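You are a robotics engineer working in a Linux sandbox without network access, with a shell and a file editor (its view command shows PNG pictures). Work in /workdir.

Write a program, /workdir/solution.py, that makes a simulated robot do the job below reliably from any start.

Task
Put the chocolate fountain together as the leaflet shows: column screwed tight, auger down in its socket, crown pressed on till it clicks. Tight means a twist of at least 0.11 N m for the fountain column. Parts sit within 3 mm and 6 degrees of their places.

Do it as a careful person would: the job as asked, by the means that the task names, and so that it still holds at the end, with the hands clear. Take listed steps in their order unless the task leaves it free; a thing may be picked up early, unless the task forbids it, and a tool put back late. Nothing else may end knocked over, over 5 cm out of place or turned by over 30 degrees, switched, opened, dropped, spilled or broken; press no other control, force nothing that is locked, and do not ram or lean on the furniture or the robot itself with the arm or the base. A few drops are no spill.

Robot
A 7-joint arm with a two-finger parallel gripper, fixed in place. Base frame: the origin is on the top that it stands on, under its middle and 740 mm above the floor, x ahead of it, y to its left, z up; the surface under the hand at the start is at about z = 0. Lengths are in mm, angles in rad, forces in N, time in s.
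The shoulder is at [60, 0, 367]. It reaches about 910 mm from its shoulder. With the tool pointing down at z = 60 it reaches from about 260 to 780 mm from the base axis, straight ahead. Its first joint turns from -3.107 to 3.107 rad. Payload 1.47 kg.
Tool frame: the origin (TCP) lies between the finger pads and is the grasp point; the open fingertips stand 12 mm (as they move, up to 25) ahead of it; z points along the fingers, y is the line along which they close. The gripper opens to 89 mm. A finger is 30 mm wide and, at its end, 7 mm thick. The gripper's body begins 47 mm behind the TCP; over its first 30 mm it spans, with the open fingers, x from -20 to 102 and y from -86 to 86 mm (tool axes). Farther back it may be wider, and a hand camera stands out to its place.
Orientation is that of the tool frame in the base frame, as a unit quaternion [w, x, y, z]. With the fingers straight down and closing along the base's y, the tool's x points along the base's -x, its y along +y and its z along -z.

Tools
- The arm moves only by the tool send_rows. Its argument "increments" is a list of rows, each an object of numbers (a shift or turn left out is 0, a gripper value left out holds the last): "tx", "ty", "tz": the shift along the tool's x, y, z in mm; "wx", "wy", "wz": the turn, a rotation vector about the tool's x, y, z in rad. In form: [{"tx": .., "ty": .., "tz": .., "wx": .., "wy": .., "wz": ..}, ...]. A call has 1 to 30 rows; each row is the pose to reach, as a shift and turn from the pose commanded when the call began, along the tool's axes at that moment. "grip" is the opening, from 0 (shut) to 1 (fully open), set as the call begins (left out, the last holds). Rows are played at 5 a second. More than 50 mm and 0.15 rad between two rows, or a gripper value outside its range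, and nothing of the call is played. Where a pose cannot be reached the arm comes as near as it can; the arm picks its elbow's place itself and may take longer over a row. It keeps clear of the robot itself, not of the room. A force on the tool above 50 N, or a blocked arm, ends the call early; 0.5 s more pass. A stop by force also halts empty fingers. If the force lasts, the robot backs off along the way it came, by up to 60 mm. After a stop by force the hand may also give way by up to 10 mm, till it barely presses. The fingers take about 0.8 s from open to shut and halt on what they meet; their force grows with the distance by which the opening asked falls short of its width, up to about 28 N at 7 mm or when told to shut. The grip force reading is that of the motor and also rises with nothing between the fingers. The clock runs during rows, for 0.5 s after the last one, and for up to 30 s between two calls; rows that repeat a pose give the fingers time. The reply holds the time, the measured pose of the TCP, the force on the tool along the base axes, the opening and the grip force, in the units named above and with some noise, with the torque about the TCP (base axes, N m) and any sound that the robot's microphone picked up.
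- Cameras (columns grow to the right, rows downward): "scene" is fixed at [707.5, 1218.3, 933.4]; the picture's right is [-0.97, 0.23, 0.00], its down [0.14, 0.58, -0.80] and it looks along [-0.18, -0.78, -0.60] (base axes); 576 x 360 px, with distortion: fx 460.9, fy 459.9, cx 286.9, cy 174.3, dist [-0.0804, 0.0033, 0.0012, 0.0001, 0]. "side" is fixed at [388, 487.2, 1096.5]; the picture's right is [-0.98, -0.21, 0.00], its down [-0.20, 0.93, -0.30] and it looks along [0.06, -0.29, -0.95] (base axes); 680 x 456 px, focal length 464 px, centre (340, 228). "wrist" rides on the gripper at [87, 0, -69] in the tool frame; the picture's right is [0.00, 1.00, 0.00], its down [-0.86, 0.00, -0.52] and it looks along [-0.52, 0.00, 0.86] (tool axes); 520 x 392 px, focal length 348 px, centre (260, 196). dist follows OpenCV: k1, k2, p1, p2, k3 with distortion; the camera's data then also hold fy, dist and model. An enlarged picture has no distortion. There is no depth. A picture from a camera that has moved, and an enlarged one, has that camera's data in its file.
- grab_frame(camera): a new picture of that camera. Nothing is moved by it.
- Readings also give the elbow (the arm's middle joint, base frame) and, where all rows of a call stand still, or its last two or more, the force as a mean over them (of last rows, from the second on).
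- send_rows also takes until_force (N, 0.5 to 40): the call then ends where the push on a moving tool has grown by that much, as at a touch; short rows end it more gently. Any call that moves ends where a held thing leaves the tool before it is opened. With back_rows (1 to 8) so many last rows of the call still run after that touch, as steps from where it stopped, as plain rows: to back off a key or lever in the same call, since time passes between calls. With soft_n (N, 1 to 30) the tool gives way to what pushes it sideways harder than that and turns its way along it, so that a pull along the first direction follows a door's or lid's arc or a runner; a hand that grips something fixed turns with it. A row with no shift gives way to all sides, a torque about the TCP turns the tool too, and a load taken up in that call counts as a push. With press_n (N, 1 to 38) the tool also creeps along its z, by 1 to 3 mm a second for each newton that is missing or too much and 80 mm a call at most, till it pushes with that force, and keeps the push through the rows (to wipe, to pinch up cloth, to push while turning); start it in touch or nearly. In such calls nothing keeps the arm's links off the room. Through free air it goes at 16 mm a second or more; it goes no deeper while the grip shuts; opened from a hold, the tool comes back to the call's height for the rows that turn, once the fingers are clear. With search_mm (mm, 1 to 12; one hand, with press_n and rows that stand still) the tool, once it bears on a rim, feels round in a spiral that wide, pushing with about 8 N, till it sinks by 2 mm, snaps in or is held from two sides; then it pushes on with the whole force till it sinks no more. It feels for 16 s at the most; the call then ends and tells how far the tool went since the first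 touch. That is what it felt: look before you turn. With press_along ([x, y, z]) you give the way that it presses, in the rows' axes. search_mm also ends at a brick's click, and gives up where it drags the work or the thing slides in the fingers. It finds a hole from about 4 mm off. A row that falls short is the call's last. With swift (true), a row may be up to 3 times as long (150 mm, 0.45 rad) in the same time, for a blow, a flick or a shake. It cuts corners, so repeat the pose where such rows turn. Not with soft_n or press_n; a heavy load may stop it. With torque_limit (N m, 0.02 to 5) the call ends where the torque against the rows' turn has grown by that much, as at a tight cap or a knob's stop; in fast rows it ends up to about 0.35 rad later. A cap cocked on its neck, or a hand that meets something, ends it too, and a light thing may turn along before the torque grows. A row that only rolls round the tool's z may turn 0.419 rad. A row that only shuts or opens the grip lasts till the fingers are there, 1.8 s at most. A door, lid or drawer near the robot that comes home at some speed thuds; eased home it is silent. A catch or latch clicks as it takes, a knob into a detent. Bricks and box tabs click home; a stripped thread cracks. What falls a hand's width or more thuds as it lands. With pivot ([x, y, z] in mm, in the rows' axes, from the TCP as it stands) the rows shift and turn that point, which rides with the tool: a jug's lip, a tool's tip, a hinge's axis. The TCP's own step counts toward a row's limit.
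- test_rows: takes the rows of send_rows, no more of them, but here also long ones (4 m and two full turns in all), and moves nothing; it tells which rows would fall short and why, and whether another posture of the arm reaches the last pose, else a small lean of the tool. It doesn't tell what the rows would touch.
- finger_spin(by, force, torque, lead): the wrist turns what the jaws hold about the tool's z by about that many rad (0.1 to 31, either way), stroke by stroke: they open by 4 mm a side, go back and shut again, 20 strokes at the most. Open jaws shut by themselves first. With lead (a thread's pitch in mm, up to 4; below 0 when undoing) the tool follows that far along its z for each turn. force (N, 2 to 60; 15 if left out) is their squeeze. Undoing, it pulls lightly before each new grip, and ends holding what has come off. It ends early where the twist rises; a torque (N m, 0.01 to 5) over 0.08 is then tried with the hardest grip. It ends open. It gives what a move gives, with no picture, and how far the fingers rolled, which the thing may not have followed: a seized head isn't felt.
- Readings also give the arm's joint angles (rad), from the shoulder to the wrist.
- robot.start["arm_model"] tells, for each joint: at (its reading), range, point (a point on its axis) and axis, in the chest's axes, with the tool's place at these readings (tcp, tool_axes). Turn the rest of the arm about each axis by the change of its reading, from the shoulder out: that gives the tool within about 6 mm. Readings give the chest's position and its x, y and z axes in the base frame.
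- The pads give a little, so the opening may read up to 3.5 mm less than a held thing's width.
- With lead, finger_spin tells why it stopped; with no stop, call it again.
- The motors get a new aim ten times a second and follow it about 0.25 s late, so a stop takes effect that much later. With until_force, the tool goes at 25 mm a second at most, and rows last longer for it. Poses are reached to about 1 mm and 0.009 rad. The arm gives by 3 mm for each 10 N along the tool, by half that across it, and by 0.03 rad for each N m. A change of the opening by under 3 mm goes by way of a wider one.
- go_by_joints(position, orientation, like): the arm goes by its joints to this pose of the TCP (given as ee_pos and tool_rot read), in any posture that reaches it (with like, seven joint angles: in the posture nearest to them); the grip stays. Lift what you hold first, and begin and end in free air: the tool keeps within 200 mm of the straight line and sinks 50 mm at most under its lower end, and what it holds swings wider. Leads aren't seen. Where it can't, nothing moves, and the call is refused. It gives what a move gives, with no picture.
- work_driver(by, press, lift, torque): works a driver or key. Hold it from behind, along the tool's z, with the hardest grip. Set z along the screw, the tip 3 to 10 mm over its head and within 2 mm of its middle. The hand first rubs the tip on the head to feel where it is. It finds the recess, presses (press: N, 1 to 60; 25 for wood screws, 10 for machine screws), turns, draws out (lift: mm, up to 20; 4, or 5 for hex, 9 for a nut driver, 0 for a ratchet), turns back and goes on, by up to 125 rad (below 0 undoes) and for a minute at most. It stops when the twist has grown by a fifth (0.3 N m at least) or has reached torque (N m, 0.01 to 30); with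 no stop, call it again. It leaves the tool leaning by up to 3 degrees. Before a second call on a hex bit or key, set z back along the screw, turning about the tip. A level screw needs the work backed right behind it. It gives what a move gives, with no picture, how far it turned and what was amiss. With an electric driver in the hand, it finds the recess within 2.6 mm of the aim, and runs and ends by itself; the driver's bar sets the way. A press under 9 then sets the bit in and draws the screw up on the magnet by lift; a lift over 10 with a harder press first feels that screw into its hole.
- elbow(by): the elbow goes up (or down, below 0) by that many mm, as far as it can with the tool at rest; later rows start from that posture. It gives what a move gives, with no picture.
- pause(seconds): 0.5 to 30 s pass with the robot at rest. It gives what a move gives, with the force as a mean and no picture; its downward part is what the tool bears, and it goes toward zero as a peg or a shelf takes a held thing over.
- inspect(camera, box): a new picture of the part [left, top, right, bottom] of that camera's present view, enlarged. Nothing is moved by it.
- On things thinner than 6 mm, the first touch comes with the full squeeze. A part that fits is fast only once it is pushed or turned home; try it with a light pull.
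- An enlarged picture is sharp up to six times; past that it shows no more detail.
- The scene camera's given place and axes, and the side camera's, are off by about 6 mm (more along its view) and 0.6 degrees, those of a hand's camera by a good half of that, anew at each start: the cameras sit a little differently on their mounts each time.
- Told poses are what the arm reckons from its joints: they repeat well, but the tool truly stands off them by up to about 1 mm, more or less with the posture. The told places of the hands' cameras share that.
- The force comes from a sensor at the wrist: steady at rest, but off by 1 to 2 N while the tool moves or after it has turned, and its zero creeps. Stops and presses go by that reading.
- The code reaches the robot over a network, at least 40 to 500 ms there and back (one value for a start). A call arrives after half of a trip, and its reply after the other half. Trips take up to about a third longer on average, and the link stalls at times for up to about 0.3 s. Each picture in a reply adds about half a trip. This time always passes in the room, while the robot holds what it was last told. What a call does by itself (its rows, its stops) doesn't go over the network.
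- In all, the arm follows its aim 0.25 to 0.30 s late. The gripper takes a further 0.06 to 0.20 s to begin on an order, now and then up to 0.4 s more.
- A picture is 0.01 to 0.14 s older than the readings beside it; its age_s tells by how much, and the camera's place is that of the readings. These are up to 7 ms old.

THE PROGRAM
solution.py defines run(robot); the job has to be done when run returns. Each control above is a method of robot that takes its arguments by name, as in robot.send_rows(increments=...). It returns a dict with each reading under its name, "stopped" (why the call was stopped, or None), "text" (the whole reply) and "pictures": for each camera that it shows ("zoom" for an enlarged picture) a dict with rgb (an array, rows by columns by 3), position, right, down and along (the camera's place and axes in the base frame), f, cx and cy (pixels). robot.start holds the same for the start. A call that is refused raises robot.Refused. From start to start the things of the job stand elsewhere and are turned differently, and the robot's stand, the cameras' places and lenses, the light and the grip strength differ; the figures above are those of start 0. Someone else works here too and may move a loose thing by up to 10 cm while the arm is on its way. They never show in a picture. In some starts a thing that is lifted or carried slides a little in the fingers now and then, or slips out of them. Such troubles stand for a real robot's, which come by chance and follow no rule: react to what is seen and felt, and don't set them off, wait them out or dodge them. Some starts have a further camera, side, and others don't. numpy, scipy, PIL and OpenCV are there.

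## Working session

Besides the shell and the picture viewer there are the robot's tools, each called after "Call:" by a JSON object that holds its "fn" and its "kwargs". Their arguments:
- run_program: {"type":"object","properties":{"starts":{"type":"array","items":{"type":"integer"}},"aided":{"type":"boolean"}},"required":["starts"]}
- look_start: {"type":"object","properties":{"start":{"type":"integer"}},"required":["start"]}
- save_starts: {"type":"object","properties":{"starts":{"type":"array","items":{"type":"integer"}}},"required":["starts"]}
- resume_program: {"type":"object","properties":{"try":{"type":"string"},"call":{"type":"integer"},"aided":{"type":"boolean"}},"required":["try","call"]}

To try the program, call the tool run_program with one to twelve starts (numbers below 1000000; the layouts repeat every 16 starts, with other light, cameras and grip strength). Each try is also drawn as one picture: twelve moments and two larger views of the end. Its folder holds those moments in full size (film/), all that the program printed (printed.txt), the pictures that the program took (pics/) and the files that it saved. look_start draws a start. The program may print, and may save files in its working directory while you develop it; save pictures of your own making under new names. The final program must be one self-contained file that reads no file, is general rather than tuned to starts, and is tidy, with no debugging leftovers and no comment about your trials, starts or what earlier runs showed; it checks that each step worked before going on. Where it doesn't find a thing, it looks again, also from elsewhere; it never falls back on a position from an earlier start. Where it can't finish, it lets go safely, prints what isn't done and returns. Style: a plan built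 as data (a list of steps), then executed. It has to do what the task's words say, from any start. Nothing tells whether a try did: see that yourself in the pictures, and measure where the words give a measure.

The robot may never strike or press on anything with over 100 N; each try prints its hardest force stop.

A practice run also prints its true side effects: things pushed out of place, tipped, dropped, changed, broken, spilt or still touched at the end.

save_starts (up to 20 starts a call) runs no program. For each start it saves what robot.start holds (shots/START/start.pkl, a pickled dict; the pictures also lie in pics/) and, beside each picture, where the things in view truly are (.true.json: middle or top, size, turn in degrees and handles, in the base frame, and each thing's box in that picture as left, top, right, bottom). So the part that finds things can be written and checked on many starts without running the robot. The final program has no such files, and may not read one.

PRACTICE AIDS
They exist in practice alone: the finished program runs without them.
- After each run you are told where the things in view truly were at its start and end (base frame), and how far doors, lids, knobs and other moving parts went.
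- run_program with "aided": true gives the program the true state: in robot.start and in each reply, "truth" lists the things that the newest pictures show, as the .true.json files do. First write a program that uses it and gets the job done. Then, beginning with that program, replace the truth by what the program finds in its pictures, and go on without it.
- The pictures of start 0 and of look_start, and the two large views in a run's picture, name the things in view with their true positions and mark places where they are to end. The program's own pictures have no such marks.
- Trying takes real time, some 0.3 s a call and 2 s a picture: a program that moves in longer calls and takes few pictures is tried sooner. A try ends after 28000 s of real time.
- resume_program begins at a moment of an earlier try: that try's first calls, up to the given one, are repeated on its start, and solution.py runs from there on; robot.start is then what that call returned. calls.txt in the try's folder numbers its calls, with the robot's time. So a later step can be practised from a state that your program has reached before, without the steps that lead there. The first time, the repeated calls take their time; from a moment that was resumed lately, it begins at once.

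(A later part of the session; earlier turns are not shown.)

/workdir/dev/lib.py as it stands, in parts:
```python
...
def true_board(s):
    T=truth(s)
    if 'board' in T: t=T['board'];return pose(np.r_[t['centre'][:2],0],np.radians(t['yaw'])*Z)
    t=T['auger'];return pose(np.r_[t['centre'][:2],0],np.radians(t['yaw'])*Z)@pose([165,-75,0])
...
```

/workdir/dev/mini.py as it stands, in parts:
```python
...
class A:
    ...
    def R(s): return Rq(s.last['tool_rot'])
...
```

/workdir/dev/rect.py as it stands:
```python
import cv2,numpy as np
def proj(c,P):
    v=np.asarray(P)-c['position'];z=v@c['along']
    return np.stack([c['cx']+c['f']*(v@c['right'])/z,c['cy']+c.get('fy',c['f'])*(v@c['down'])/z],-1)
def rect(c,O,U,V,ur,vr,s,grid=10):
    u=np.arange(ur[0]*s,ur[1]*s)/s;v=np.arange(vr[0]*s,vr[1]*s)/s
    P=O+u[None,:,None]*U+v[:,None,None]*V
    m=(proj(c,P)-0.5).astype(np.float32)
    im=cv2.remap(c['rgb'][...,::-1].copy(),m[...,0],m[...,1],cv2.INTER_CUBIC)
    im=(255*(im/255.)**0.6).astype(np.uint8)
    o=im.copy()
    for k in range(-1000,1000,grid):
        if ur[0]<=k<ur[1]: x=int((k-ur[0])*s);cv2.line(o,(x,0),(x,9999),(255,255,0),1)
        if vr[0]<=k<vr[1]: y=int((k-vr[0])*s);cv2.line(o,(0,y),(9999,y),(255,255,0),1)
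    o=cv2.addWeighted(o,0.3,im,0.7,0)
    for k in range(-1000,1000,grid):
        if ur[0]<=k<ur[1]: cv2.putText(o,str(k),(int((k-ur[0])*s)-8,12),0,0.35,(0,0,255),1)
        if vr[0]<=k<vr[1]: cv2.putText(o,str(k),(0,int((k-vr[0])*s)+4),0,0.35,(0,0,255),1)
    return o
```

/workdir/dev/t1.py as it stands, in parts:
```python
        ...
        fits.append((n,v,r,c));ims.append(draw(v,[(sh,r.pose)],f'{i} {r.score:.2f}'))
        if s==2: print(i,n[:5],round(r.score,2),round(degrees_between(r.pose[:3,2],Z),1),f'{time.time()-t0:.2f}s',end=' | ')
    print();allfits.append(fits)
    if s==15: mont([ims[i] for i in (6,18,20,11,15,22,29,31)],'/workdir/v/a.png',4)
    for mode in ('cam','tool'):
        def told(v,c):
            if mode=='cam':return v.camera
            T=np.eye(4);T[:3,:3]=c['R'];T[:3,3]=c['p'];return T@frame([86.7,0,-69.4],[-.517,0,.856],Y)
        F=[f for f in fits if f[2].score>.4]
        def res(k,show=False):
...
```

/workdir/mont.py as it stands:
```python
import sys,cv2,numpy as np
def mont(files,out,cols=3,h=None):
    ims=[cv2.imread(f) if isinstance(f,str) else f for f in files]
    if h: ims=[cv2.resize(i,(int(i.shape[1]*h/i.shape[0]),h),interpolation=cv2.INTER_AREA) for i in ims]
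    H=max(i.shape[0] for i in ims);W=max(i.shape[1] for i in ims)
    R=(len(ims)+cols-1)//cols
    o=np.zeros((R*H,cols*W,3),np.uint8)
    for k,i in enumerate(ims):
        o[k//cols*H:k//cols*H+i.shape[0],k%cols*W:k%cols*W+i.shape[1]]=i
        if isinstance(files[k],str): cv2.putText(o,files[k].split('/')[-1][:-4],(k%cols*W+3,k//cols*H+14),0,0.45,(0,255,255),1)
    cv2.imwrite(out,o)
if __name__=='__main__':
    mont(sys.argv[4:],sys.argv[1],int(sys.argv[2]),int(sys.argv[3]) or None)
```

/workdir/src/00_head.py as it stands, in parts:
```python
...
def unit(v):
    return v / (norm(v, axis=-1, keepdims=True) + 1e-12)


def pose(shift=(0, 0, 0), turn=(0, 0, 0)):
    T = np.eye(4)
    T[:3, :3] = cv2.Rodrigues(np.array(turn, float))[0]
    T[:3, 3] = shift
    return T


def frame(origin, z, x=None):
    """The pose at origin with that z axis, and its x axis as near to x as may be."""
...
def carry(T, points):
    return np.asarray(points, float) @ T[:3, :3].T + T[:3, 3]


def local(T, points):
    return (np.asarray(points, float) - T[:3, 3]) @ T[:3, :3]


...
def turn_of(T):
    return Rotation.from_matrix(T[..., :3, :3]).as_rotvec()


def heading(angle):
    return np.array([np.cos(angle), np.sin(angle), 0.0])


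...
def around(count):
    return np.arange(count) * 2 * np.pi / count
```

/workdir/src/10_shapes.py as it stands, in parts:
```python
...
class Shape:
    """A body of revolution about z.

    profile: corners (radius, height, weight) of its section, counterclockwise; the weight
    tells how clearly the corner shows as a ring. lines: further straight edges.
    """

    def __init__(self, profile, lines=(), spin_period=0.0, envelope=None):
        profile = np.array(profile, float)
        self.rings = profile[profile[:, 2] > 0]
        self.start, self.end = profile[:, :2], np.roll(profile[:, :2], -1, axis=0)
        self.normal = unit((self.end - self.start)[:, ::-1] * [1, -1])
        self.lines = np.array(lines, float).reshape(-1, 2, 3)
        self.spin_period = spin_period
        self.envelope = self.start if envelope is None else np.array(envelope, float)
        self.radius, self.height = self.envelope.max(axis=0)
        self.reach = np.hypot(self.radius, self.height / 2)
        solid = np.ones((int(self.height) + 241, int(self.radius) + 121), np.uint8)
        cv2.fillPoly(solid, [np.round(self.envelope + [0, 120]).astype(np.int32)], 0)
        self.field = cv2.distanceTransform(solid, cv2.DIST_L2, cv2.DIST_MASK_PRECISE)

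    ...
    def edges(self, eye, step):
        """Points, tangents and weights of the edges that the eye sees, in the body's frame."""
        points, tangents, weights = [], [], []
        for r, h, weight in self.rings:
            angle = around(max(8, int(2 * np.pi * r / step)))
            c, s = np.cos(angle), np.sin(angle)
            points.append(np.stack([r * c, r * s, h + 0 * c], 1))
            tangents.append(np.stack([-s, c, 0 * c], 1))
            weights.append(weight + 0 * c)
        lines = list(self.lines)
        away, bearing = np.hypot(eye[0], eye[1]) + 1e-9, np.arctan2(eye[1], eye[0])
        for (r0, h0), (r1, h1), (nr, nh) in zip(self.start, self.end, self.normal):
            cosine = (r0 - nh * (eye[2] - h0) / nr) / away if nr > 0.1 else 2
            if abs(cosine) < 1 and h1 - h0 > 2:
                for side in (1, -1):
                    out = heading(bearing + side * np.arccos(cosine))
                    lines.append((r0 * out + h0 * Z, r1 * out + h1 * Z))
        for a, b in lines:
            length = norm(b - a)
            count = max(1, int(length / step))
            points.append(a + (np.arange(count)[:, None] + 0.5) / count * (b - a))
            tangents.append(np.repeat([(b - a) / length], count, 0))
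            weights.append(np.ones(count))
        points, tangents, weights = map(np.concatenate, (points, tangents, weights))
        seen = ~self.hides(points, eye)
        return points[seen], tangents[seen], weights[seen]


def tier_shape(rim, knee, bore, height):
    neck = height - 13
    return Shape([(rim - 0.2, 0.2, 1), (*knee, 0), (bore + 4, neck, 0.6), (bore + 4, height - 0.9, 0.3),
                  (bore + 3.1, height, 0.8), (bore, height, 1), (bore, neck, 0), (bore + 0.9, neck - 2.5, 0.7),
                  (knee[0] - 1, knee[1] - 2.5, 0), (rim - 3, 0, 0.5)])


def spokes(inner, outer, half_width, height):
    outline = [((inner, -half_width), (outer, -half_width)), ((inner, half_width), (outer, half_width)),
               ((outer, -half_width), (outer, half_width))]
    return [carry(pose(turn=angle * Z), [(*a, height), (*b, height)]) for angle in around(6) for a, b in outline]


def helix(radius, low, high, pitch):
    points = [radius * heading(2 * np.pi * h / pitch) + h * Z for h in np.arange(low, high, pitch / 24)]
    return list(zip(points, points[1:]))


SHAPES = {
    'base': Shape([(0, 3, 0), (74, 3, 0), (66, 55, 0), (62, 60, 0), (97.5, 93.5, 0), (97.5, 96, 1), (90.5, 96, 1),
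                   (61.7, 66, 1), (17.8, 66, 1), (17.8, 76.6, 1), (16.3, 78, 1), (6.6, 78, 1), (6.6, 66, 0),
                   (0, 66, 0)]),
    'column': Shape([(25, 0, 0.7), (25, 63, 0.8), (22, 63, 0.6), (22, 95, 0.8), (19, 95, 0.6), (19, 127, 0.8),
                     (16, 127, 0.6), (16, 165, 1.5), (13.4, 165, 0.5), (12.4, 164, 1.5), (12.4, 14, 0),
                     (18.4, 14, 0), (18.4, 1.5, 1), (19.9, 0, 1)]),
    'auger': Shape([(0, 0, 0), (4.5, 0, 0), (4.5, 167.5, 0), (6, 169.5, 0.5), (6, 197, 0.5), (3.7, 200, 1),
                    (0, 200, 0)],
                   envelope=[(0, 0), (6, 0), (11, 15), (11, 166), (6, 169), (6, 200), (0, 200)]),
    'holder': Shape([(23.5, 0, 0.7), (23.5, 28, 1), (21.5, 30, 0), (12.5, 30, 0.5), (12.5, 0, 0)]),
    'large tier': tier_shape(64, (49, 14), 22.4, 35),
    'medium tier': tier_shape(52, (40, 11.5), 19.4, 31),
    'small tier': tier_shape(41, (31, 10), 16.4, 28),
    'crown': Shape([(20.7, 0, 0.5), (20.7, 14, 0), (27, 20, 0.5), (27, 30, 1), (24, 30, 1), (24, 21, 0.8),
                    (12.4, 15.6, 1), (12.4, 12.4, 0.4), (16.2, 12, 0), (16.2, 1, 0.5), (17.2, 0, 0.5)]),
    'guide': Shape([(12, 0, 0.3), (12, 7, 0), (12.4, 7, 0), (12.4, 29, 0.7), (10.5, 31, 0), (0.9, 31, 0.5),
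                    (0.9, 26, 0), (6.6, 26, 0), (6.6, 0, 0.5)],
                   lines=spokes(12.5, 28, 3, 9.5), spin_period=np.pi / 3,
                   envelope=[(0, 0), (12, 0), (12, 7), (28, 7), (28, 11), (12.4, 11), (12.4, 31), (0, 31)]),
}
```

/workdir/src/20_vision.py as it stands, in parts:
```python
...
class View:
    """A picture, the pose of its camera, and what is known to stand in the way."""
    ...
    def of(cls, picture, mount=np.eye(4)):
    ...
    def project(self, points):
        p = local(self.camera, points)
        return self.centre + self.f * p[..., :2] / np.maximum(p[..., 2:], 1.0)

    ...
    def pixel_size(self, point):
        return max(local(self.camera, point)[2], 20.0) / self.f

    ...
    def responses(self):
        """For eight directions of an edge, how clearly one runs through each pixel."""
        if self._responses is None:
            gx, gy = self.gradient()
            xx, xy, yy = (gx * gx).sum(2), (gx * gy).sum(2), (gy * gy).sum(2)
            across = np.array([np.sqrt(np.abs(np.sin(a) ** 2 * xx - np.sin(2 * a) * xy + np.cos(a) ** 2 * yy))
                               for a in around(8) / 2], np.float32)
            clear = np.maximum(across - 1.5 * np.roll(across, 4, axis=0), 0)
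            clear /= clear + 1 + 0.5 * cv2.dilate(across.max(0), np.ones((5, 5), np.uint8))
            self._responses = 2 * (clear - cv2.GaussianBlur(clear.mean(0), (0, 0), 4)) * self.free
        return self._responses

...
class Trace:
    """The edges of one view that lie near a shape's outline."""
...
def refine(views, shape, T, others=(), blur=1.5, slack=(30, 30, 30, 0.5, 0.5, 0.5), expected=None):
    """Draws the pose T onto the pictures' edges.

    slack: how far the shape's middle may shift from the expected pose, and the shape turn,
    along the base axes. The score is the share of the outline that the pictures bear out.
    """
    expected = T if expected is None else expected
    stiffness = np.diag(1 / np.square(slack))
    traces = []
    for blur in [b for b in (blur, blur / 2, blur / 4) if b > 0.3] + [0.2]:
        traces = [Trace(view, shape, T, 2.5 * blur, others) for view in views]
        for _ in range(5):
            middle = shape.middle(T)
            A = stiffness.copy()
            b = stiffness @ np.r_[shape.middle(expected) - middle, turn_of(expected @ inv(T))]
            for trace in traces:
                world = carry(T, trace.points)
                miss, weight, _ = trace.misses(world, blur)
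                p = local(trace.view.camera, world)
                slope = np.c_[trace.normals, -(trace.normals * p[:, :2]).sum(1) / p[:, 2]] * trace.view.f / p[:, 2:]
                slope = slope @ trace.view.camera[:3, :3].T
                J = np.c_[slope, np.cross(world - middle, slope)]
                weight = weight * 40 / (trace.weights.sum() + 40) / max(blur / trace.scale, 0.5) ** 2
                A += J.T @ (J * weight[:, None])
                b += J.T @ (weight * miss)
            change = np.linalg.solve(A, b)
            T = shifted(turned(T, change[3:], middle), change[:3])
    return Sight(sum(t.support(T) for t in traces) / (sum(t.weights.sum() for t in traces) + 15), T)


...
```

View /workdir/v/a.png

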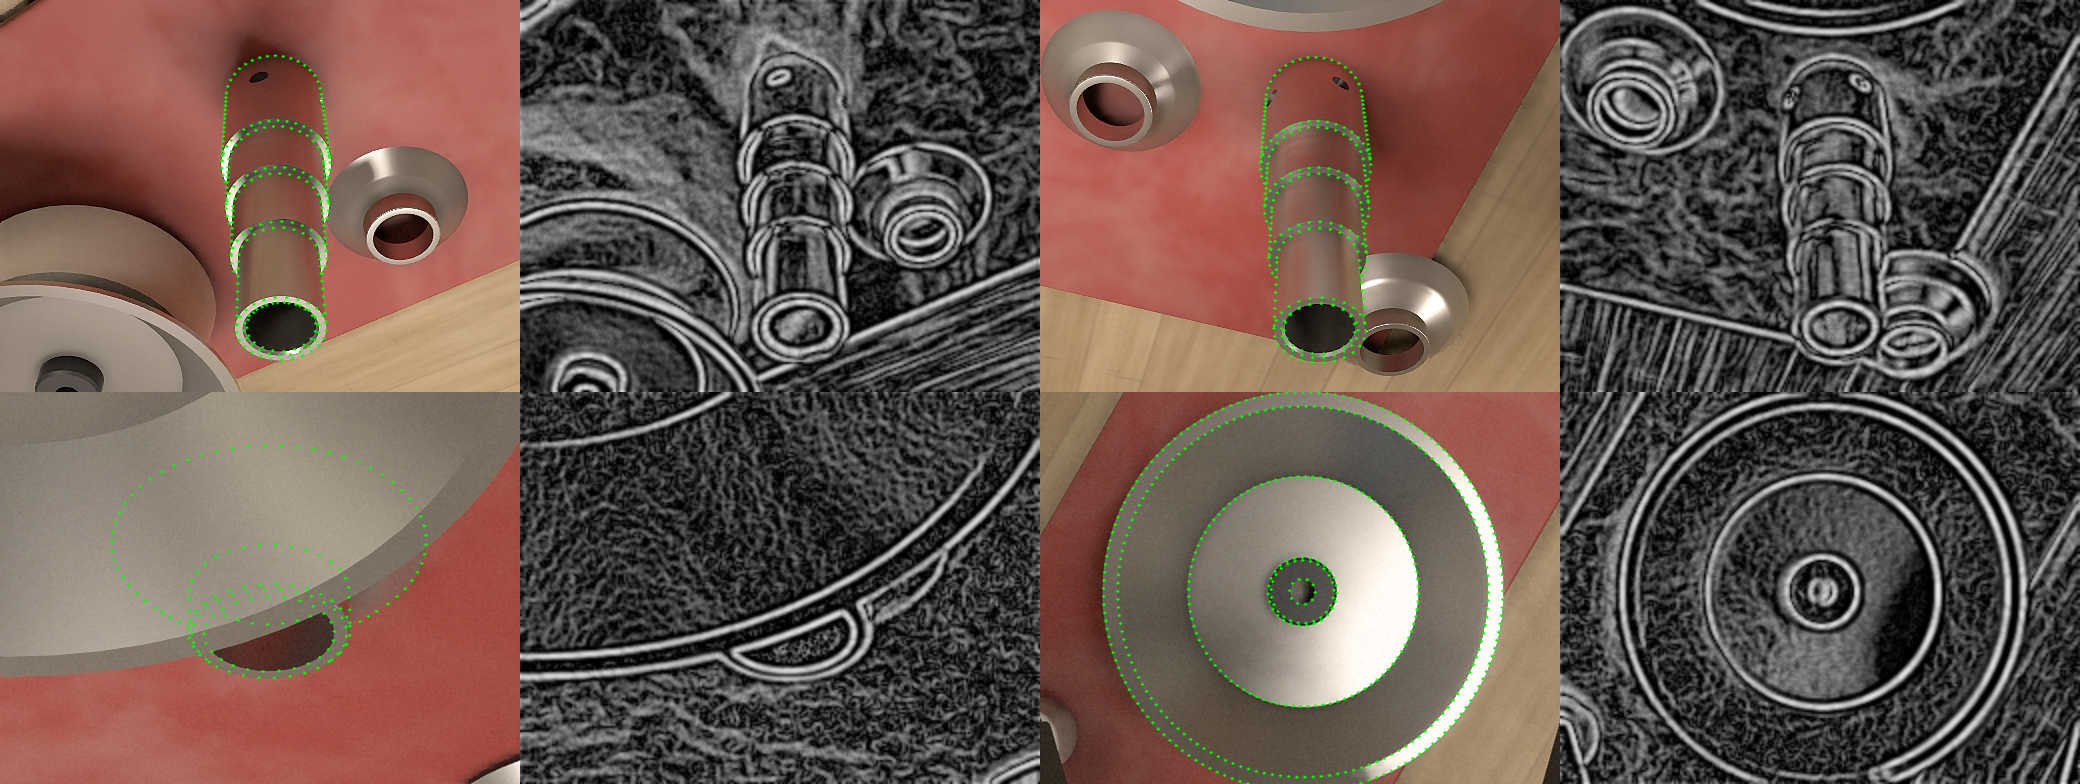

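```bash
cd /workdir; python3 - <<'E'
import re
f='src/20_vision.py';s=open(f).read()
s=s.replace("""            for trace in traces:
                world = carry(T, trace.points)""","""            if not shape.spin_period:
                A[3:, 3:] += 1e8 * np.outer(T[:3, 2], T[:3, 2])
            for trace in traces:
                world = carry(T, trace.points)""")
s=s.replace("self._responses = 2 * (clear - cv2.GaussianBlur(clear.mean(0), (0, 0), 4)) * self.free","self._responses = 2.5 * np.array([c - cv2.GaussianBlur(c, (0, 0), 5) for c in clear]) * self.free")
open(f,'w').write(s)
f='src/10_shapes.py';s=open(f).read()
s=s.replace("(0, 3, 0), (74, 3, 0), (66, 55, 0), (62, 60, 0)","(0, 3, 0), (78, 4, 0.5), (72, 52, 0.5), (64, 60, 0)").replace("(24, 21, 0.8)","(24, 20, 0.8)")
open(f,'w').write(s)
E
cat >> dev/t1.py <<'E'
pickle.dump([[(n,r.pose,r.score,c) for n,v,r,c in f] for f in allfits],open('/tmp/fits.pkl','wb'))
E
python3 dev/t1.py
cat > dev/rings.py <<'E'
from lib import *
def refine_rings(n,obs,fixed):
    """obs: (view,T). Solve ring (r,h) and per-view poses."""
    sh=SHAPES[n];R0=sh.rings[:,:2];D=[]
    for v,T in obs:
        tr=Trace(v,sh,T,1.0);rh=np.c_[np.hypot(*tr.points[:,:2].T),tr.points[:,2]]
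        d=norm(rh[:,None]-R0,axis=2);k=d.argmin(1);j=(tr.strengths*np.exp(-.5*(tr.offsets*tr.scale/.55)**2)).argmax(1);a=np.arange(len(j))
        ok=(d.min(1)<1e-4)&(tr.strengths[a,j]>.5)&(abs(tr.offsets[a,j]*tr.scale)<1.2)
        D.append((v,T,unit(tr.points[ok]*[1,1,0]),k[ok],tr.pixels[ok]+tr.normals[ok]*tr.offsets[a,j][ok,None],tr.normals[ok],tr.scale))
    def res(x):
        dR=x[:R0.size].reshape(-1,2);R=R0+dR;o=[dR.ravel()*.05]+[np.array([dR[i,j]*30]) for i,j in fixed]
        for m,(v,T,u,k,q,nn,sc) in enumerate(D):
            y=x[R0.size+5*m:][:5];P=carry(T@pose(y[:3],np.r_[y[3:]/50,0]),u*R[k,:1]+Z*R[k,1:])
            o.append(((v.project(P)-q)*nn).sum(1)*sc)
        return np.concatenate(o)
    r=least_squares(res,np.zeros(R0.size+5*len(D)),loss='cauchy',f_scale=.1,max_nfev=40)
    cnt=np.bincount(np.concatenate([d[3] for d in D]),minlength=len(R0))
    print(n,len(D),'med',np.median(abs(r.fun)).round(3),[(tuple(a.round(2).tolist()),int(c)) for a,c in zip(R0+r.x[:R0.size].reshape(-1,2),cnt)])
FIX={'base':[(2,1),(4,1)],'column':[(7,0),(7,1),(1,0)],'large tier':[(5,0),(5,1)],'medium tier':[(5,0),(5,1)],'small tier':[(5,0),(5,1)],'crown':[(2,0),(2,1)],'guide':[(1,0),(2,1)]}
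FIX.update({k:[(4,0),(4,1)] for k in FIX if 'tier' in k})
if __name__=='__main__':
    F=sum(pickle.load(open('/tmp/fits.pkl','rb')),[])
    for n in FIX: refine_rings(n,[(View.of(c),T) for m,T,s,c in F if m==n and s>.45],FIX[n])
E
python3 dev/rings.py
```

```text
cam [-6.55 -1.5  -1.42] [-7.34 -0.64 -6.41] rms 0.26 0.13
   base [ 0.25 -0.35  0.33] depth [-0.63 -2.   -0.79 -2.26 -0.35 -1.12  0.01 -1.47]
   column [ 0.21 -0.52 -0.78] depth [ 0.27  0.33 -0.97 -0.87 -0.36 -0.35 -1.17  1.08]
   large tier [ 0.37 -0.12 -0.25] depth [-0.    0.32]
   medium tier [-0.01  0.13  0.16] depth [-0.15 -0.34 -0.5  -0.1 ]
   small tier [0.1  0.05 0.48] depth [-0.23 -0.99 -0.74 -0.78]
   crown [ 0.08 -0.6   0.38] depth [1.91 1.52 2.89]
   guide [-0.04 -0.41 -0.44] depth [7.83 8.75]
tool [-4.77  0.54 -0.97] [-0.98 -5.51  1.32] rms 0.25 0.13
0 base 0.78 1.1 0.05s | 1 base 0.77 1.3 0.04s | 2 base 0.66 0.1 0.05s | 3 base 0.67 0.2 0.04s | 4 base 0.78 0.0 0.05s | 5 base 0.8 0.3 0.05s | 6 base 0.59 0.1 0.05s | 7 base 0.73 0.1 0.05s | 8 crown 0.75 27.9 0.16s | 9 crown 0.73 28.1 0.15s | 10 small 0.76 0.1 0.04s | 11 small 0.24 0.4 0.04s | 12 colum 0.15 100.4 0.10s | 13 colum 0.15 92.1 0.10s | 14 colum 0.27 96.4 0.11s | 15 colum 0.73 94.1 0.10s | 16 colum 0.24 94.3 0.11s | 17 colum 0.66 93.9 0.10s | 18 colum 0.61 94.8 0.11s | 19 colum 0.14 100.6 0.09s | 20 mediu 0.64 4.3 0.11s | 21 mediu 0.7 4.5 0.11s | 22 guide 0.8 0.2 0.09s | 23 guide 0.64 0.4 0.08s | 32 large 0.64 0.2 0.03s | 33 large 0.69 0.3 0.04s | 34 large 0.69 0.1 0.04s | 
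cam [-0.09 -3.3  -1.15] [-5.37 -4.21  1.34] rms 0.23 0.14
   base [-0.47  1.36 -0.07] depth [-1.04 -2.3  -2.52 -2.19 -1.57 -2.34 -1.19 -2.06]
   column [-41.63 -37.48 -61.7 ] depth [1.22 3.48 1.95]
   large tier [-1.08  0.9  -0.1 ] depth [ 0.08 -0.82 -0.08]
   medium tier [-0.25  0.58  0.38] depth [ 0.77 -1.89]
   small tier [-1.16  0.63  0.95] depth [-0.]
   crown [-4.12 -2.65 -0.9 ] depth [0.53 1.51]
   guide [-0.24  0.79 -2.14] depth [3.78 5.74]
tool [ 0.34 -2.51 -0.34] [-2.13 -4.87 -5.45] rms 0.29 0.16
base 16 med 0.048 [((77.79, 3.45), 342), ((73.63, 53.25), 4), ((97.97, 96.0), 2047), ((90.85, 96.06), 1811), ((61.96, 66.0), 1297), ((17.84, 65.98), 296), ((17.9, 76.45), 722), ((16.41, 78.04), 692), ((6.45, 78.03), 299)]
column 11 med 0.031 [((24.97, 0.02), 238), ((25.0, 62.13), 384), ((21.93, 62.06), 132), ((22.01, 94.08), 299), ((18.98, 94.11), 87), ((18.98, 126.04), 316), ((15.99, 126.1), 102), ((16.0, 165.0), 490), ((13.43, 165.05), 361), ((12.44, 163.96), 328), ((18.41, 1.1), 39), ((19.32, 0.0), 46)]
large tier 5 med 0.055 [((64.09, -0.1), 1297), ((26.51, 21.94), 164), ((26.49, 34.56), 555), ((25.68, 35.08), 566), ((22.4, 35.0), 530), ((22.68, 20.33), 116), ((61.0, 0.0), 0)]
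medium tier 6 med 0.046 [((51.97, -0.08), 1537), ((23.5, 18.0), 269), ((23.46, 30.48), 686), ((22.64, 31.0), 748), ((19.4, 31.0), 662), ((19.6, 16.41), 147), ((49.0, 0.0), 0)]
small tier 5 med 0.033 [((40.92, 0.0), 1348), ((20.46, 14.98), 212), ((20.17, 27.36), 684), ((19.69, 28.02), 704), ((16.4, 28.0), 595), ((16.37, 13.76), 120), ((38.0, -0.0), 0)]
crown 5 med 0.02 [((20.46, -0.07), 348), ((26.98, 18.93), 453), ((27.0, 30.0), 1328), ((23.94, 30.0), 1134), ((23.95, 20.05), 665), ((12.41, 15.49), 466), ((12.5, 12.09), 305), ((16.56, 0.77), 109), ((19.07, -1.14), 19)]
guide 4 med 0.04 [((11.41, -0.52), 76), ((12.4, 28.87), 393), ((0.88, 31.0), 30), ((6.6, -0.0), 0)]
```

```bash
cd /workdir; python3 - <<'E'
f='src/10_shapes.py';s=open(f).read()
a=s.index("SHAPES = {")
s=s[:a]+'''SHAPES = {
    'base': Shape([(0, 3.5, 0), (78, 3.5, 0.5), (68, 56, 0), (64, 60, 0), (98, 93.5, 0), (98, 96, 1), (90.9, 96, 1),
                   (62, 66, 1), (17.9, 66, 1), (17.9, 76.5, 1), (16.4, 78, 1), (6.45, 78, 1), (6.45, 66, 0),
                   (0, 66, 0)]),
    'column': Shape([(25, 0, 0.7), (25, 62, 0.8), (22, 62, 0.6), (22, 94, 0.8), (19, 94, 0.6), (19, 126, 0.8),
                     (16, 126, 0.6), (16, 165, 1.5), (13.4, 165, 0.5), (12.4, 164, 1.5), (12.4, 14, 0),
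                     (18.4, 14, 0), (18.4, 1, 1), (19.4, 0, 1)]),
    'auger': Shape([(0, 0, 0), (4.5, 0, 0), (4.5, 167.5, 0), (6, 169.5, 0.5), (6, 197, 0.5), (3.7, 200, 1),
                    (0, 200, 0)],
                   envelope=[(0, 0), (6, 0), (11, 15), (11, 166), (6, 169), (6, 200), (0, 200)]),
    'holder': Shape([(23.5, 0, 0.7), (23.5, 28, 1), (21.5, 30, 0), (12.5, 30, 0.5), (12.5, 0, 0)]),
    'large tier': tier_shape(64, (49, 14), 22.4, 35),
    'medium tier': tier_shape(52, (40, 11.5), 19.4, 31),
    'small tier': tier_shape(41, (31, 10), 16.4, 28),
    'crown': Shape([(20.5, 0, 0.5), (20.5, 14, 0), (27, 19, 0.5), (27, 30, 1), (24, 30, 1), (24, 20, 0.8),
                    (12.4, 15.5, 1), (12.4, 12, 0.4), (16.2, 12, 0), (16.2, 1, 0.5), (17.2, 0, 0.5)]),
    'guide': Shape([(11.5, 0, 0.3), (11.5, 7, 0), (12.4, 7, 0), (12.4, 29, 0.7), (10.5, 31, 0), (0.9, 31, 0.5),
                    (0.9, 26, 0), (6.6, 26, 0), (6.6, 0, 0.5)],
                   fins=spokes(12.5, 28, 3, 9.5), fin_thickness=3, spin_period=np.pi / 3,
                   envelope=[(0, 0), (12, 0), (12, 7), (28, 7), (28, 11), (12.4, 11), (12.4, 31), (0, 31)]),
}


'''
a=s.index("def tier_shape");b=s.index("def helix")
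s=s[:a]+'''def tier_shape(rim, knee, bore, height):
    neck = height - 13
    return Shape([(rim, 0, 1), (*knee, 0), (bore + 4.1, neck, 0.6), (bore + 4.1, height - 0.7, 0.3),
                  (bore + 3.3, height, 0.8), (bore, height, 1), (bore, neck - 1.4, 0.7), (bore + 1.5, neck - 3, 0),
                  (knee[0] - 1, knee[1] - 2.5, 0), (rim - 3, 0, 0.5)])


def spokes(inner, outer, half_width, height):
    outline = [(inner, -half_width, height), (outer, -half_width, height),
               (outer, half_width, height), (inner, half_width, height)]
    return [carry(pose(turn=angle * Z), line) for angle in around(6) for line in zip(outline, outline[1:])]


'''+s[b:]
s=s.replace("lines: further straight edges.","fins: outlines, counterclockwise, of flat\n    pieces that stand out from the body.")
s=s.replace("lines=(), spin_period","fins=(), fin_thickness=0.0, spin_period").replace("self.lines = np.array(lines, float).reshape(-1, 2, 3)","self.fins, self.fin_thickness = np.array(fins, float).reshape(-1, 2, 3), fin_thickness")
s=s.replace("        lines = list(self.lines)\n","""        to_eye = eye - self.fins[:, 0]
        upper_edge = np.sign(np.cross(self.fins[:, 1] - self.fins[:, 0], to_eye)[:, 2] * to_eye[:, 2])
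        lines = list(self.fins + upper_edge[:, None, None] * self.fin_thickness / 2 * Z)
""")
a=s.index("        for a, b in lines:");b=s.index("        points, tangents, weights = map(")
s=s[:a]+'''        a, b = np.reshape(lines, (-1, 2, 3)).transpose(1, 0, 2)
        lengths = norm(b - a, axis=1)
        run = np.arange(step / 2, lengths.sum(), step)
        line = np.searchsorted(np.cumsum(lengths), run)
        tangents.append(unit(b - a)[line])
        points.append(b[line] - (np.cumsum(lengths)[line] - run)[:, None] * tangents[-1])
        weights.append(np.ones(len(run)))
'''+s[b:]
open(f,'w').write(s)
f='dev/t1.py';s=open(f).read()
s=s.replace("for mode in ('cam','tool')","for mode in (-.5,0,.25,.5,.75,1,1.5)").replace("            if mode=='cam':return v.camera\n","").replace("return T@frame([86.7,0,-69.4],[-.517,0,.856],Y)","D=inv(v.camera)@T@frame([86.7,0,-69.4],[-.517,0,.856],Y);return v.camera@pose(D[:3,3]*mode,turn_of(D)*mode)").replace("if s==2: print","if s==-2: print").replace("f[2].score>.4]","f[2].score>.4 and f[0]!='guide']")
open(f,'w').write(s)
E
python3 dev/t1.py; cat > dev/t3.py <<'E'
from lib import *
F=[(View.of(c),T) for m,T,s,c in sum(pickle.load(open('/tmp/fits.pkl','rb')),[]) if m=='guide']
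o=[]
for R,hw,h,th in product((12.4,12.6,12.8),(2.8,3,3.1),(8,8.5,9,9.5),(2.5,3.5)):
    sh=Shape([(11.5, 0, 0.3), (11.5, 7, 0), (R, 7, 0), (R, 29, 0.7), (10.5, 31, 0), (0.9, 31, 0.5),(0.9, 26, 0), (6.6, 26, 0), (6.6, 0, 0.5)],fins=spokes(12.5, 28, hw, h), fin_thickness=th, spin_period=np.pi / 3,envelope=SHAPES['guide'].envelope)
    r=[refine([v],sh,T,blur=.7) for v,T in F];o.append((np.mean([x.score for x in r]).round(3),R,hw,h,th,np.array([(x.pose[:3,3]-T[:3,3])@v.camera[:3,2] for x,(v,T) in zip(r,F)])))
for x in sorted(o,key=lambda x:-x[0])[:5]:print(x)
E
python3 dev/t3.py
```

```text
-0.5 [-7.35 -2.95 -2.9 ] [-12.01   1.46  -9.47] rms 0.26 0.16
0 [-6.55 -1.92 -2.7 ] [-8.79 -0.69 -6.15] rms 0.17 0.12
0.25 [-6.15 -1.43 -2.59] [-7.24 -1.78 -4.31] rms 0.13 0.09
0.5 [-5.73 -0.94 -2.49] [-5.72 -2.9  -2.33] rms 0.12 0.07
0.75 [-5.31 -0.45 -2.39] [-4.21 -4.03 -0.27] rms 0.13 0.08
1 [-4.88  0.04 -2.28] [-2.69 -5.19  1.83] rms 0.16 0.1
1.5 [-4.    1.07 -2.06] [ 0.44 -7.58  6.01] rms 0.25 0.16

-0.5 [ 0.75 -4.07 -2.36] [-8.44 -6.31 10.88] rms 0.15 0.09
0 [ 0.81 -3.79 -2.04] [-7.18 -6.3   6.37] rms 0.12 0.07
0.25 [ 0.85 -3.65 -1.86] [-6.54 -6.3   4.21] rms 0.12 0.08
0.5 [ 0.88 -3.5  -1.69] [-5.9  -6.29  2.11] rms 0.13 0.09
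0.75 [ 0.91 -3.35 -1.51] [-5.24 -6.28  0.08] rms 0.15 0.11
1 [ 0.94 -3.19 -1.33] [-4.59 -6.25 -1.89] rms 0.18 0.13
1.5 [ 1.   -2.87 -1.  ] [-3.26 -6.19 -5.77] rms 0.25 0.17
(np.float64(0.712), 12.6, 3, 9, 2.5, array([5.69, 5.06, 6.13, 7.69]))
(np.float64(0.71), 12.6, 3, 8.5, 2.5, array([5.34, 6.2 , 5.79, 8.94]))
(np.float64(0.706), 12.4, 2.8, 9, 2.5, array([-1.07,  2.35, -1.57,  5.19]))
(np.float64(0.706), 12.8, 3, 9, 2.5, array([ 7.39,  9.17,  7.38, 10.7 ]))
(np.float64(0.704), 12.4, 2.8, 8.5, 2.5, array([-1.15,  2.94, -1.82,  5.58]))
```

```bash
cd /workdir; sed -i 's/fins=spokes(12.5, 28, 3, 9.5), fin_thickness=3/fins=spokes(12.5, 27.9, 2.85, 9), fin_thickness=2.5/' src/10_shapes.py
cat > src/30_arm.py <<'E'
# ---------------------------------------------------------------- the arm and the room

FULL_GAP = 89.0
CAMERA_MOUNT = frame((86.7, 0, -69.4), (-0.517, 0, 0.856), Y)
BOARD_HALF, BOARD_TOP = np.array([350, 140]), 10.0
TABLE_HALF = np.array([600, 400])
LEAFLET_HALF_WIDTH, LEAFLET_LEAN, LEAFLET_DEPTH, LEAFLET_HEIGHT = 210, 150, 195, 265


def tip_reach(gap):
    """How far the fingertips stand ahead of the TCP at this opening."""
    return np.sqrt(55 ** 2 - (gap / 2 - 9) ** 2) - 30


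def finger_balls(gap):
    tip, y = tip_reach(gap), gap / 2
    one = [(x, y + 3.2, tip - back, 3.2) for x in (-12.5, -4, 4, 12.5) for back in (3.5, 14, 30)]
    one += [(x, y + 7, tip - back, 5) for x in (-4, 4) for back in (15, 30)]
    return np.r_[one, np.array(one) * [1, -1, 1, 1]]


def palm_balls(gap):
    """Balls (x, y, z, radius) that fill the hand behind its fingers, camera included."""
    tip, y = tip_reach(gap), gap / 2
    one = [(-6, y + 10, tip - 48, 8), (6, y + 10, tip - 48, 8), (0, y + 26, tip - 62, 11),
           (0, 40 + 0.8 * y, -45 - y / 2, 12), (0, 20, -88, 30), (0, 10, -125, 35), (-45, 5, -93, 15),
           (-45, 5, -110, 15), (93, 8, -82, 17), (62, 3, -103, 11)]
    one += [(x, side, -60, 14) for x in (-10, 10) for side in (6, 21, 36)]
    return np.r_[one, np.array(one) * [1, -1, 1, 1]]


def part_balls(shape, T):
    outline = np.concatenate([np.linspace(a, b, int(norm(b - a) / 25) + 1, endpoint=False)
                              for a, b in zip(shape.envelope, np.roll(shape.envelope, -1, axis=0))])
    points = carry(T, [r * heading(angle) + h * Z for r, h in outline[::2] for angle in around(8)])
    return np.c_[points, np.full(len(points), 2.0)]


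def box_distance(points, low, high):
    beyond = np.maximum(low - points, points - high)
    return norm(np.maximum(beyond, 0), axis=-1) + np.minimum(beyond.max(-1), 0)


class Room:
    """What the arm has to keep clear of. The bench and its shelf are laid out from the red board."""

    def __init__(self, board):
        self.board = board
        self.leaflet = None
        self.parts = {}
        self.unknown_below = 280.0

    def ground(self, points):
        return BOARD_TOP * np.all(np.abs(local(self.board, points)[..., :2]) < BOARD_HALF, axis=-1)

    def others(self, *names):
        return [(SHAPES[name], T) for name, T in self.parts.items() if name not in names]

    def leaflet_distance(self, points):
        p = local(self.leaflet, points)
        box = box_distance(p, (-LEAFLET_HALF_WIDTH, 0, 0), (LEAFLET_HALF_WIDTH, LEAFLET_DEPTH, LEAFLET_HEIGHT))
        return np.maximum(box, p @ unit(np.array([0, -LEAFLET_HEIGHT, LEAFLET_LEAN]))) - 3

    def distance(self, points, skip=()):
        b = local(self.board, points)
        board = box_distance(b, (*-BOARD_HALF, 0), (*BOARD_HALF, BOARD_TOP))
        shelf = np.hypot(np.maximum(170 - b[..., 1], 0), np.maximum(515 - b[..., 2], 0))
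        posts = np.hypot(np.abs(b[..., 0]) - 585, b[..., 1] - 385) - 40
        stand = box_distance(points, (-125, -133, 0), (143, 218, 102))
        pole = norm(points[..., :2] - (-85, 160), axis=-1) - 30
        gaps = [points[..., 2] - self.unknown_below, 450 - b[..., 1], board, shelf, posts, stand, pole]
        if self.leaflet is not None:
            gaps.append(self.leaflet_distance(points))
        gaps = np.min(gaps, axis=0)
        low = points[..., 2] < 400
        for shape, T in self.others(*skip):
            gaps[low] = np.minimum(gaps[low], shape.distance(T, points[low]))
        return gaps


class Kinematics:
    """The arm's model; every method takes many postures at once."""

    ROLLS = [0, 2, 4, 6]

    def __init__(self, start):
        model, chest = start['arm_model'], np.array(start['chest position'])
        self.at, self.limits = np.array(model['at']), np.array(model['range']).T
        self.points, self.axes = chest + model['point'], unit(np.array(model['axis']))
        self.tool = frame(chest + model['tcp'], self.axes[6], model['tool_axes'][0])
        self.cross = np.array([np.cross(np.eye(3), axis) for axis in self.axes])
        p, a = self.points, self.axes
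        balls = [(2, p[1] + share * (p[2] - p[1]), 72) for share in (0.35, 0.7)] + [(2, p[3], 85)]
        balls += [(4, p[4] - back * a[4], 62) for back in (300, 230, 160)]
        balls += [(4, p[4] - back * a[4] + side * a[5], 52) for back in (80, 0) for side in (-35, 35)]
        balls += [(5, p[6] + ahead * a[6], 48) for ahead in (-15, 35, 85)]
        self.ball_links, self.ball_centres, self.ball_radii = map(np.array, zip(*balls))

    def links(self, q):
        change = (np.atleast_2d(q) - self.at)[..., None, None]
        T = np.zeros((len(change), 7, 4, 4))
        T[..., :3, :3] = np.eye(3) + np.sin(change) * self.cross + (1 - np.cos(change)) * (self.cross @ self.cross)
        T[..., :3, 3] = self.points - (T[..., :3, :3] @ self.points[..., None])[..., 0]
        T[..., 3, 3] = 1
        for joint in range(1, 7):
            T[:, joint] = T[:, joint - 1] @ T[:, joint]
        return T

    def tcp(self, q):
        return self.links(q)[:, 6] @ self.tool

    def seeds(self, targets):
        """Plain elbow-up postures that face the targets."""
        wrist = targets[:, :3, 3] - 250 * targets[:, :3, 2] - self.points[0]
        q = np.tile([0.0, 0.2, 0, 1.9, 0, 1.0, 0], (len(targets), 1))
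        q[:, 0] = np.arctan2(wrist[:, 1], wrist[:, 0])
        R = self.tcp(q)[:, :3, :3].transpose(0, 2, 1) @ targets[:, :3, :3]
        q[:, 6] = np.arctan2(R[:, 1, 0] - R[:, 0, 1], R[:, 0, 0] + R[:, 1, 1])
        return q

    def solve(self, targets, q=None):
        """Postures for the targets, and which of them arrive. Given postures are carried on from."""
        fresh = q is None
        q = self.seeds(targets) if fresh else np.array(q)
        rounds = 30 if fresh else 9
        low, high = self.limits
        for i in range(rounds):
            links = self.links(q)
            tcp = links[:, 6] @ self.tool
            miss = np.c_[(targets[:, :3, 3] - tcp[:, :3, 3]) / 300, turn_of(targets @ inv(tcp))]
            axes = (links[..., :3, :3] @ self.axes[..., None])[..., 0]
            points = (links[..., :3, :3] @ self.points[..., None])[..., 0] + links[..., :3, 3]
            Jt = np.concatenate([np.cross(axes, tcp[:, None, :3, 3] - points) / 300, axes], 2)
            J = Jt.transpose(0, 2, 1)
            wish = np.zeros_like(q)
            if fresh and i < rounds - 5:
                wish = 0.8 * (np.clip(q, low + 0.5, high - 0.5) - q) - q * [0, 0, 0.12, 0, 0.04, 0, 0]
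            rest = miss[..., None] - J @ wish[..., None]
            step = wish + (Jt @ np.linalg.solve(J @ Jt + 2e-3 * np.eye(6), rest))[..., 0]
            q += step / np.maximum(1, np.abs(step).max(1, keepdims=True) / 0.4)
            if fresh:
                q[:, self.ROLLS] = (q[:, self.ROLLS] + np.pi) % (2 * np.pi) - np.pi
        nimble = np.linalg.eigvalsh(J @ Jt)[:, 0] > 0.07 ** 2
        return q, nimble & (norm(miss, axis=1) < 4e-3) & np.all((q > low + 0.1) & (q < high - 0.1), axis=1)

    def strain(self, q):
        """How awkward the postures are."""
        low, high = self.limits
        return (2 * np.abs(np.clip(q, low + 0.5, high - 0.5) - q).sum(1) + 0.3 * np.abs(q[:, 2])
                + 0.2 * np.abs(q[:, 4]) + 2 * np.maximum(1.0 - q[:, 3], 0))

    def clearance(self, q, room, hand, skip=()):
        """The least gap between the room and the arm with the balls hand at its tool."""
        links = self.links(q)
        own, tcp = links[:, self.ball_links], links[:, 6] @ self.tool
        arm = (own[..., :3, :3] @ self.ball_centres[..., None])[..., 0] + own[..., :3, 3]
        tool = hand[:, :3] @ tcp[:, :3, :3].transpose(0, 2, 1) + tcp[:, None, :3, 3]
        centres, radii = np.concatenate([arm, tool], 1), np.r_[self.ball_radii + 8, hand[:, 3]]
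        gaps = (room.distance(centres, skip) - radii).min(1)
        outer, outer_radii = centres[:, 6:], radii[6:]
        trunk = norm(outer - np.clip(outer, self.points[0] - 300 * Z, self.points[0]), axis=2) - 85
        upper_arm = (norm(outer[:, :, None] - arm[:, None, :2], axis=3)).min(2) - 60
        return np.minimum(gaps, (np.minimum(trunk, upper_arm) - outer_radii).min(1))


E
cat > dev/t4.py <<'E'
from lib import *
from rect import rect
ims=[]
for s,cam in ((0,'side'),(1,'side'),(12,'side'),(11,'side'),(14,'side')):
    d=pickle.load(open(f'/workdir/shots/{s}/start.pkl','rb'));K=Kinematics(d);v=View.of(d['pictures'][cam]);im=v.rgb[...,::-1].copy()
    H=palm_balls(89);B=np.r_[np.c_[K.ball_centres,K.ball_radii],np.c_[carry(K.tool,H[:,:3]),H[:,3]]]
    for b in B: cv2.circle(im,tuple(int(x) for x in v.project(b[:3])),int(b[3]/v.pixel_size(b[:3])),(0,200,0),1)
    ims.append(im)
    q=d['tool_rot'];print(np.abs(Rotation.from_quat(q[1:]+q[:1]).as_matrix()-K.tool[:3,:3]).max())
d=pickle.load(open(f'/workdir/shots/15/start.pkl','rb'));K=Kinematics(d)
L=pickle.load(open(f'/workdir/runs/004_start15/views.pkl','rb'));Q=np.array([c['q'] for c in L]);T=K.tcp(Q);print(abs(T[:,:3,3]-[c['p'] for c in L]).max())
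t=time.time();q,ok=K.solve(np.tile(T,(10,1,1)));print(time.time()-t,ok.mean(),q[:12:4],Q[:12:4])
c=json.load(open('/workdir/runs/002_start3/pics/001_zoom.json'));c={k:np.array(v) for k,v in c.items()};c['rgb']=cv2.imread('/workdir/runs/002_start3/pics/001_zoom.png')[...,::-1]
B=true_board(3);ims.append(rect(c,carry(B,[-285,188,0]),B[:3,0],-B[:3,:3]@unit(np.array([0,150,265.])),(-230,230),(-320,20),1.45,20))
mont(ims,'/workdir/v/a.png',3)
E
python3 dev/t4.py
```

```text
0.0005999998649988454
0.000799999068003057
0.0008019991640005061
0.0006999997504990203
0.0006000998799178389
0.8921700053947461
0.04014778137207031 0.9722222222222222 [[-0.57 -0.19  0.    2.56 -0.01  0.24  0.01]
 [-0.32  0.43 -0.01  1.53 -0.07  1.23 -0.96]
 [-0.28 -0.39 -0.    2.73  0.    0.26 -0.  ]] [[ 0.44 -0.35 -1.05  2.5  -0.8   0.36  0.59]
 [-0.71  0.47  0.49  1.52 -0.3   1.26 -0.82]
 [-0.59 -0.4   0.35  2.72  0.38  0.28 -0.28]]
```

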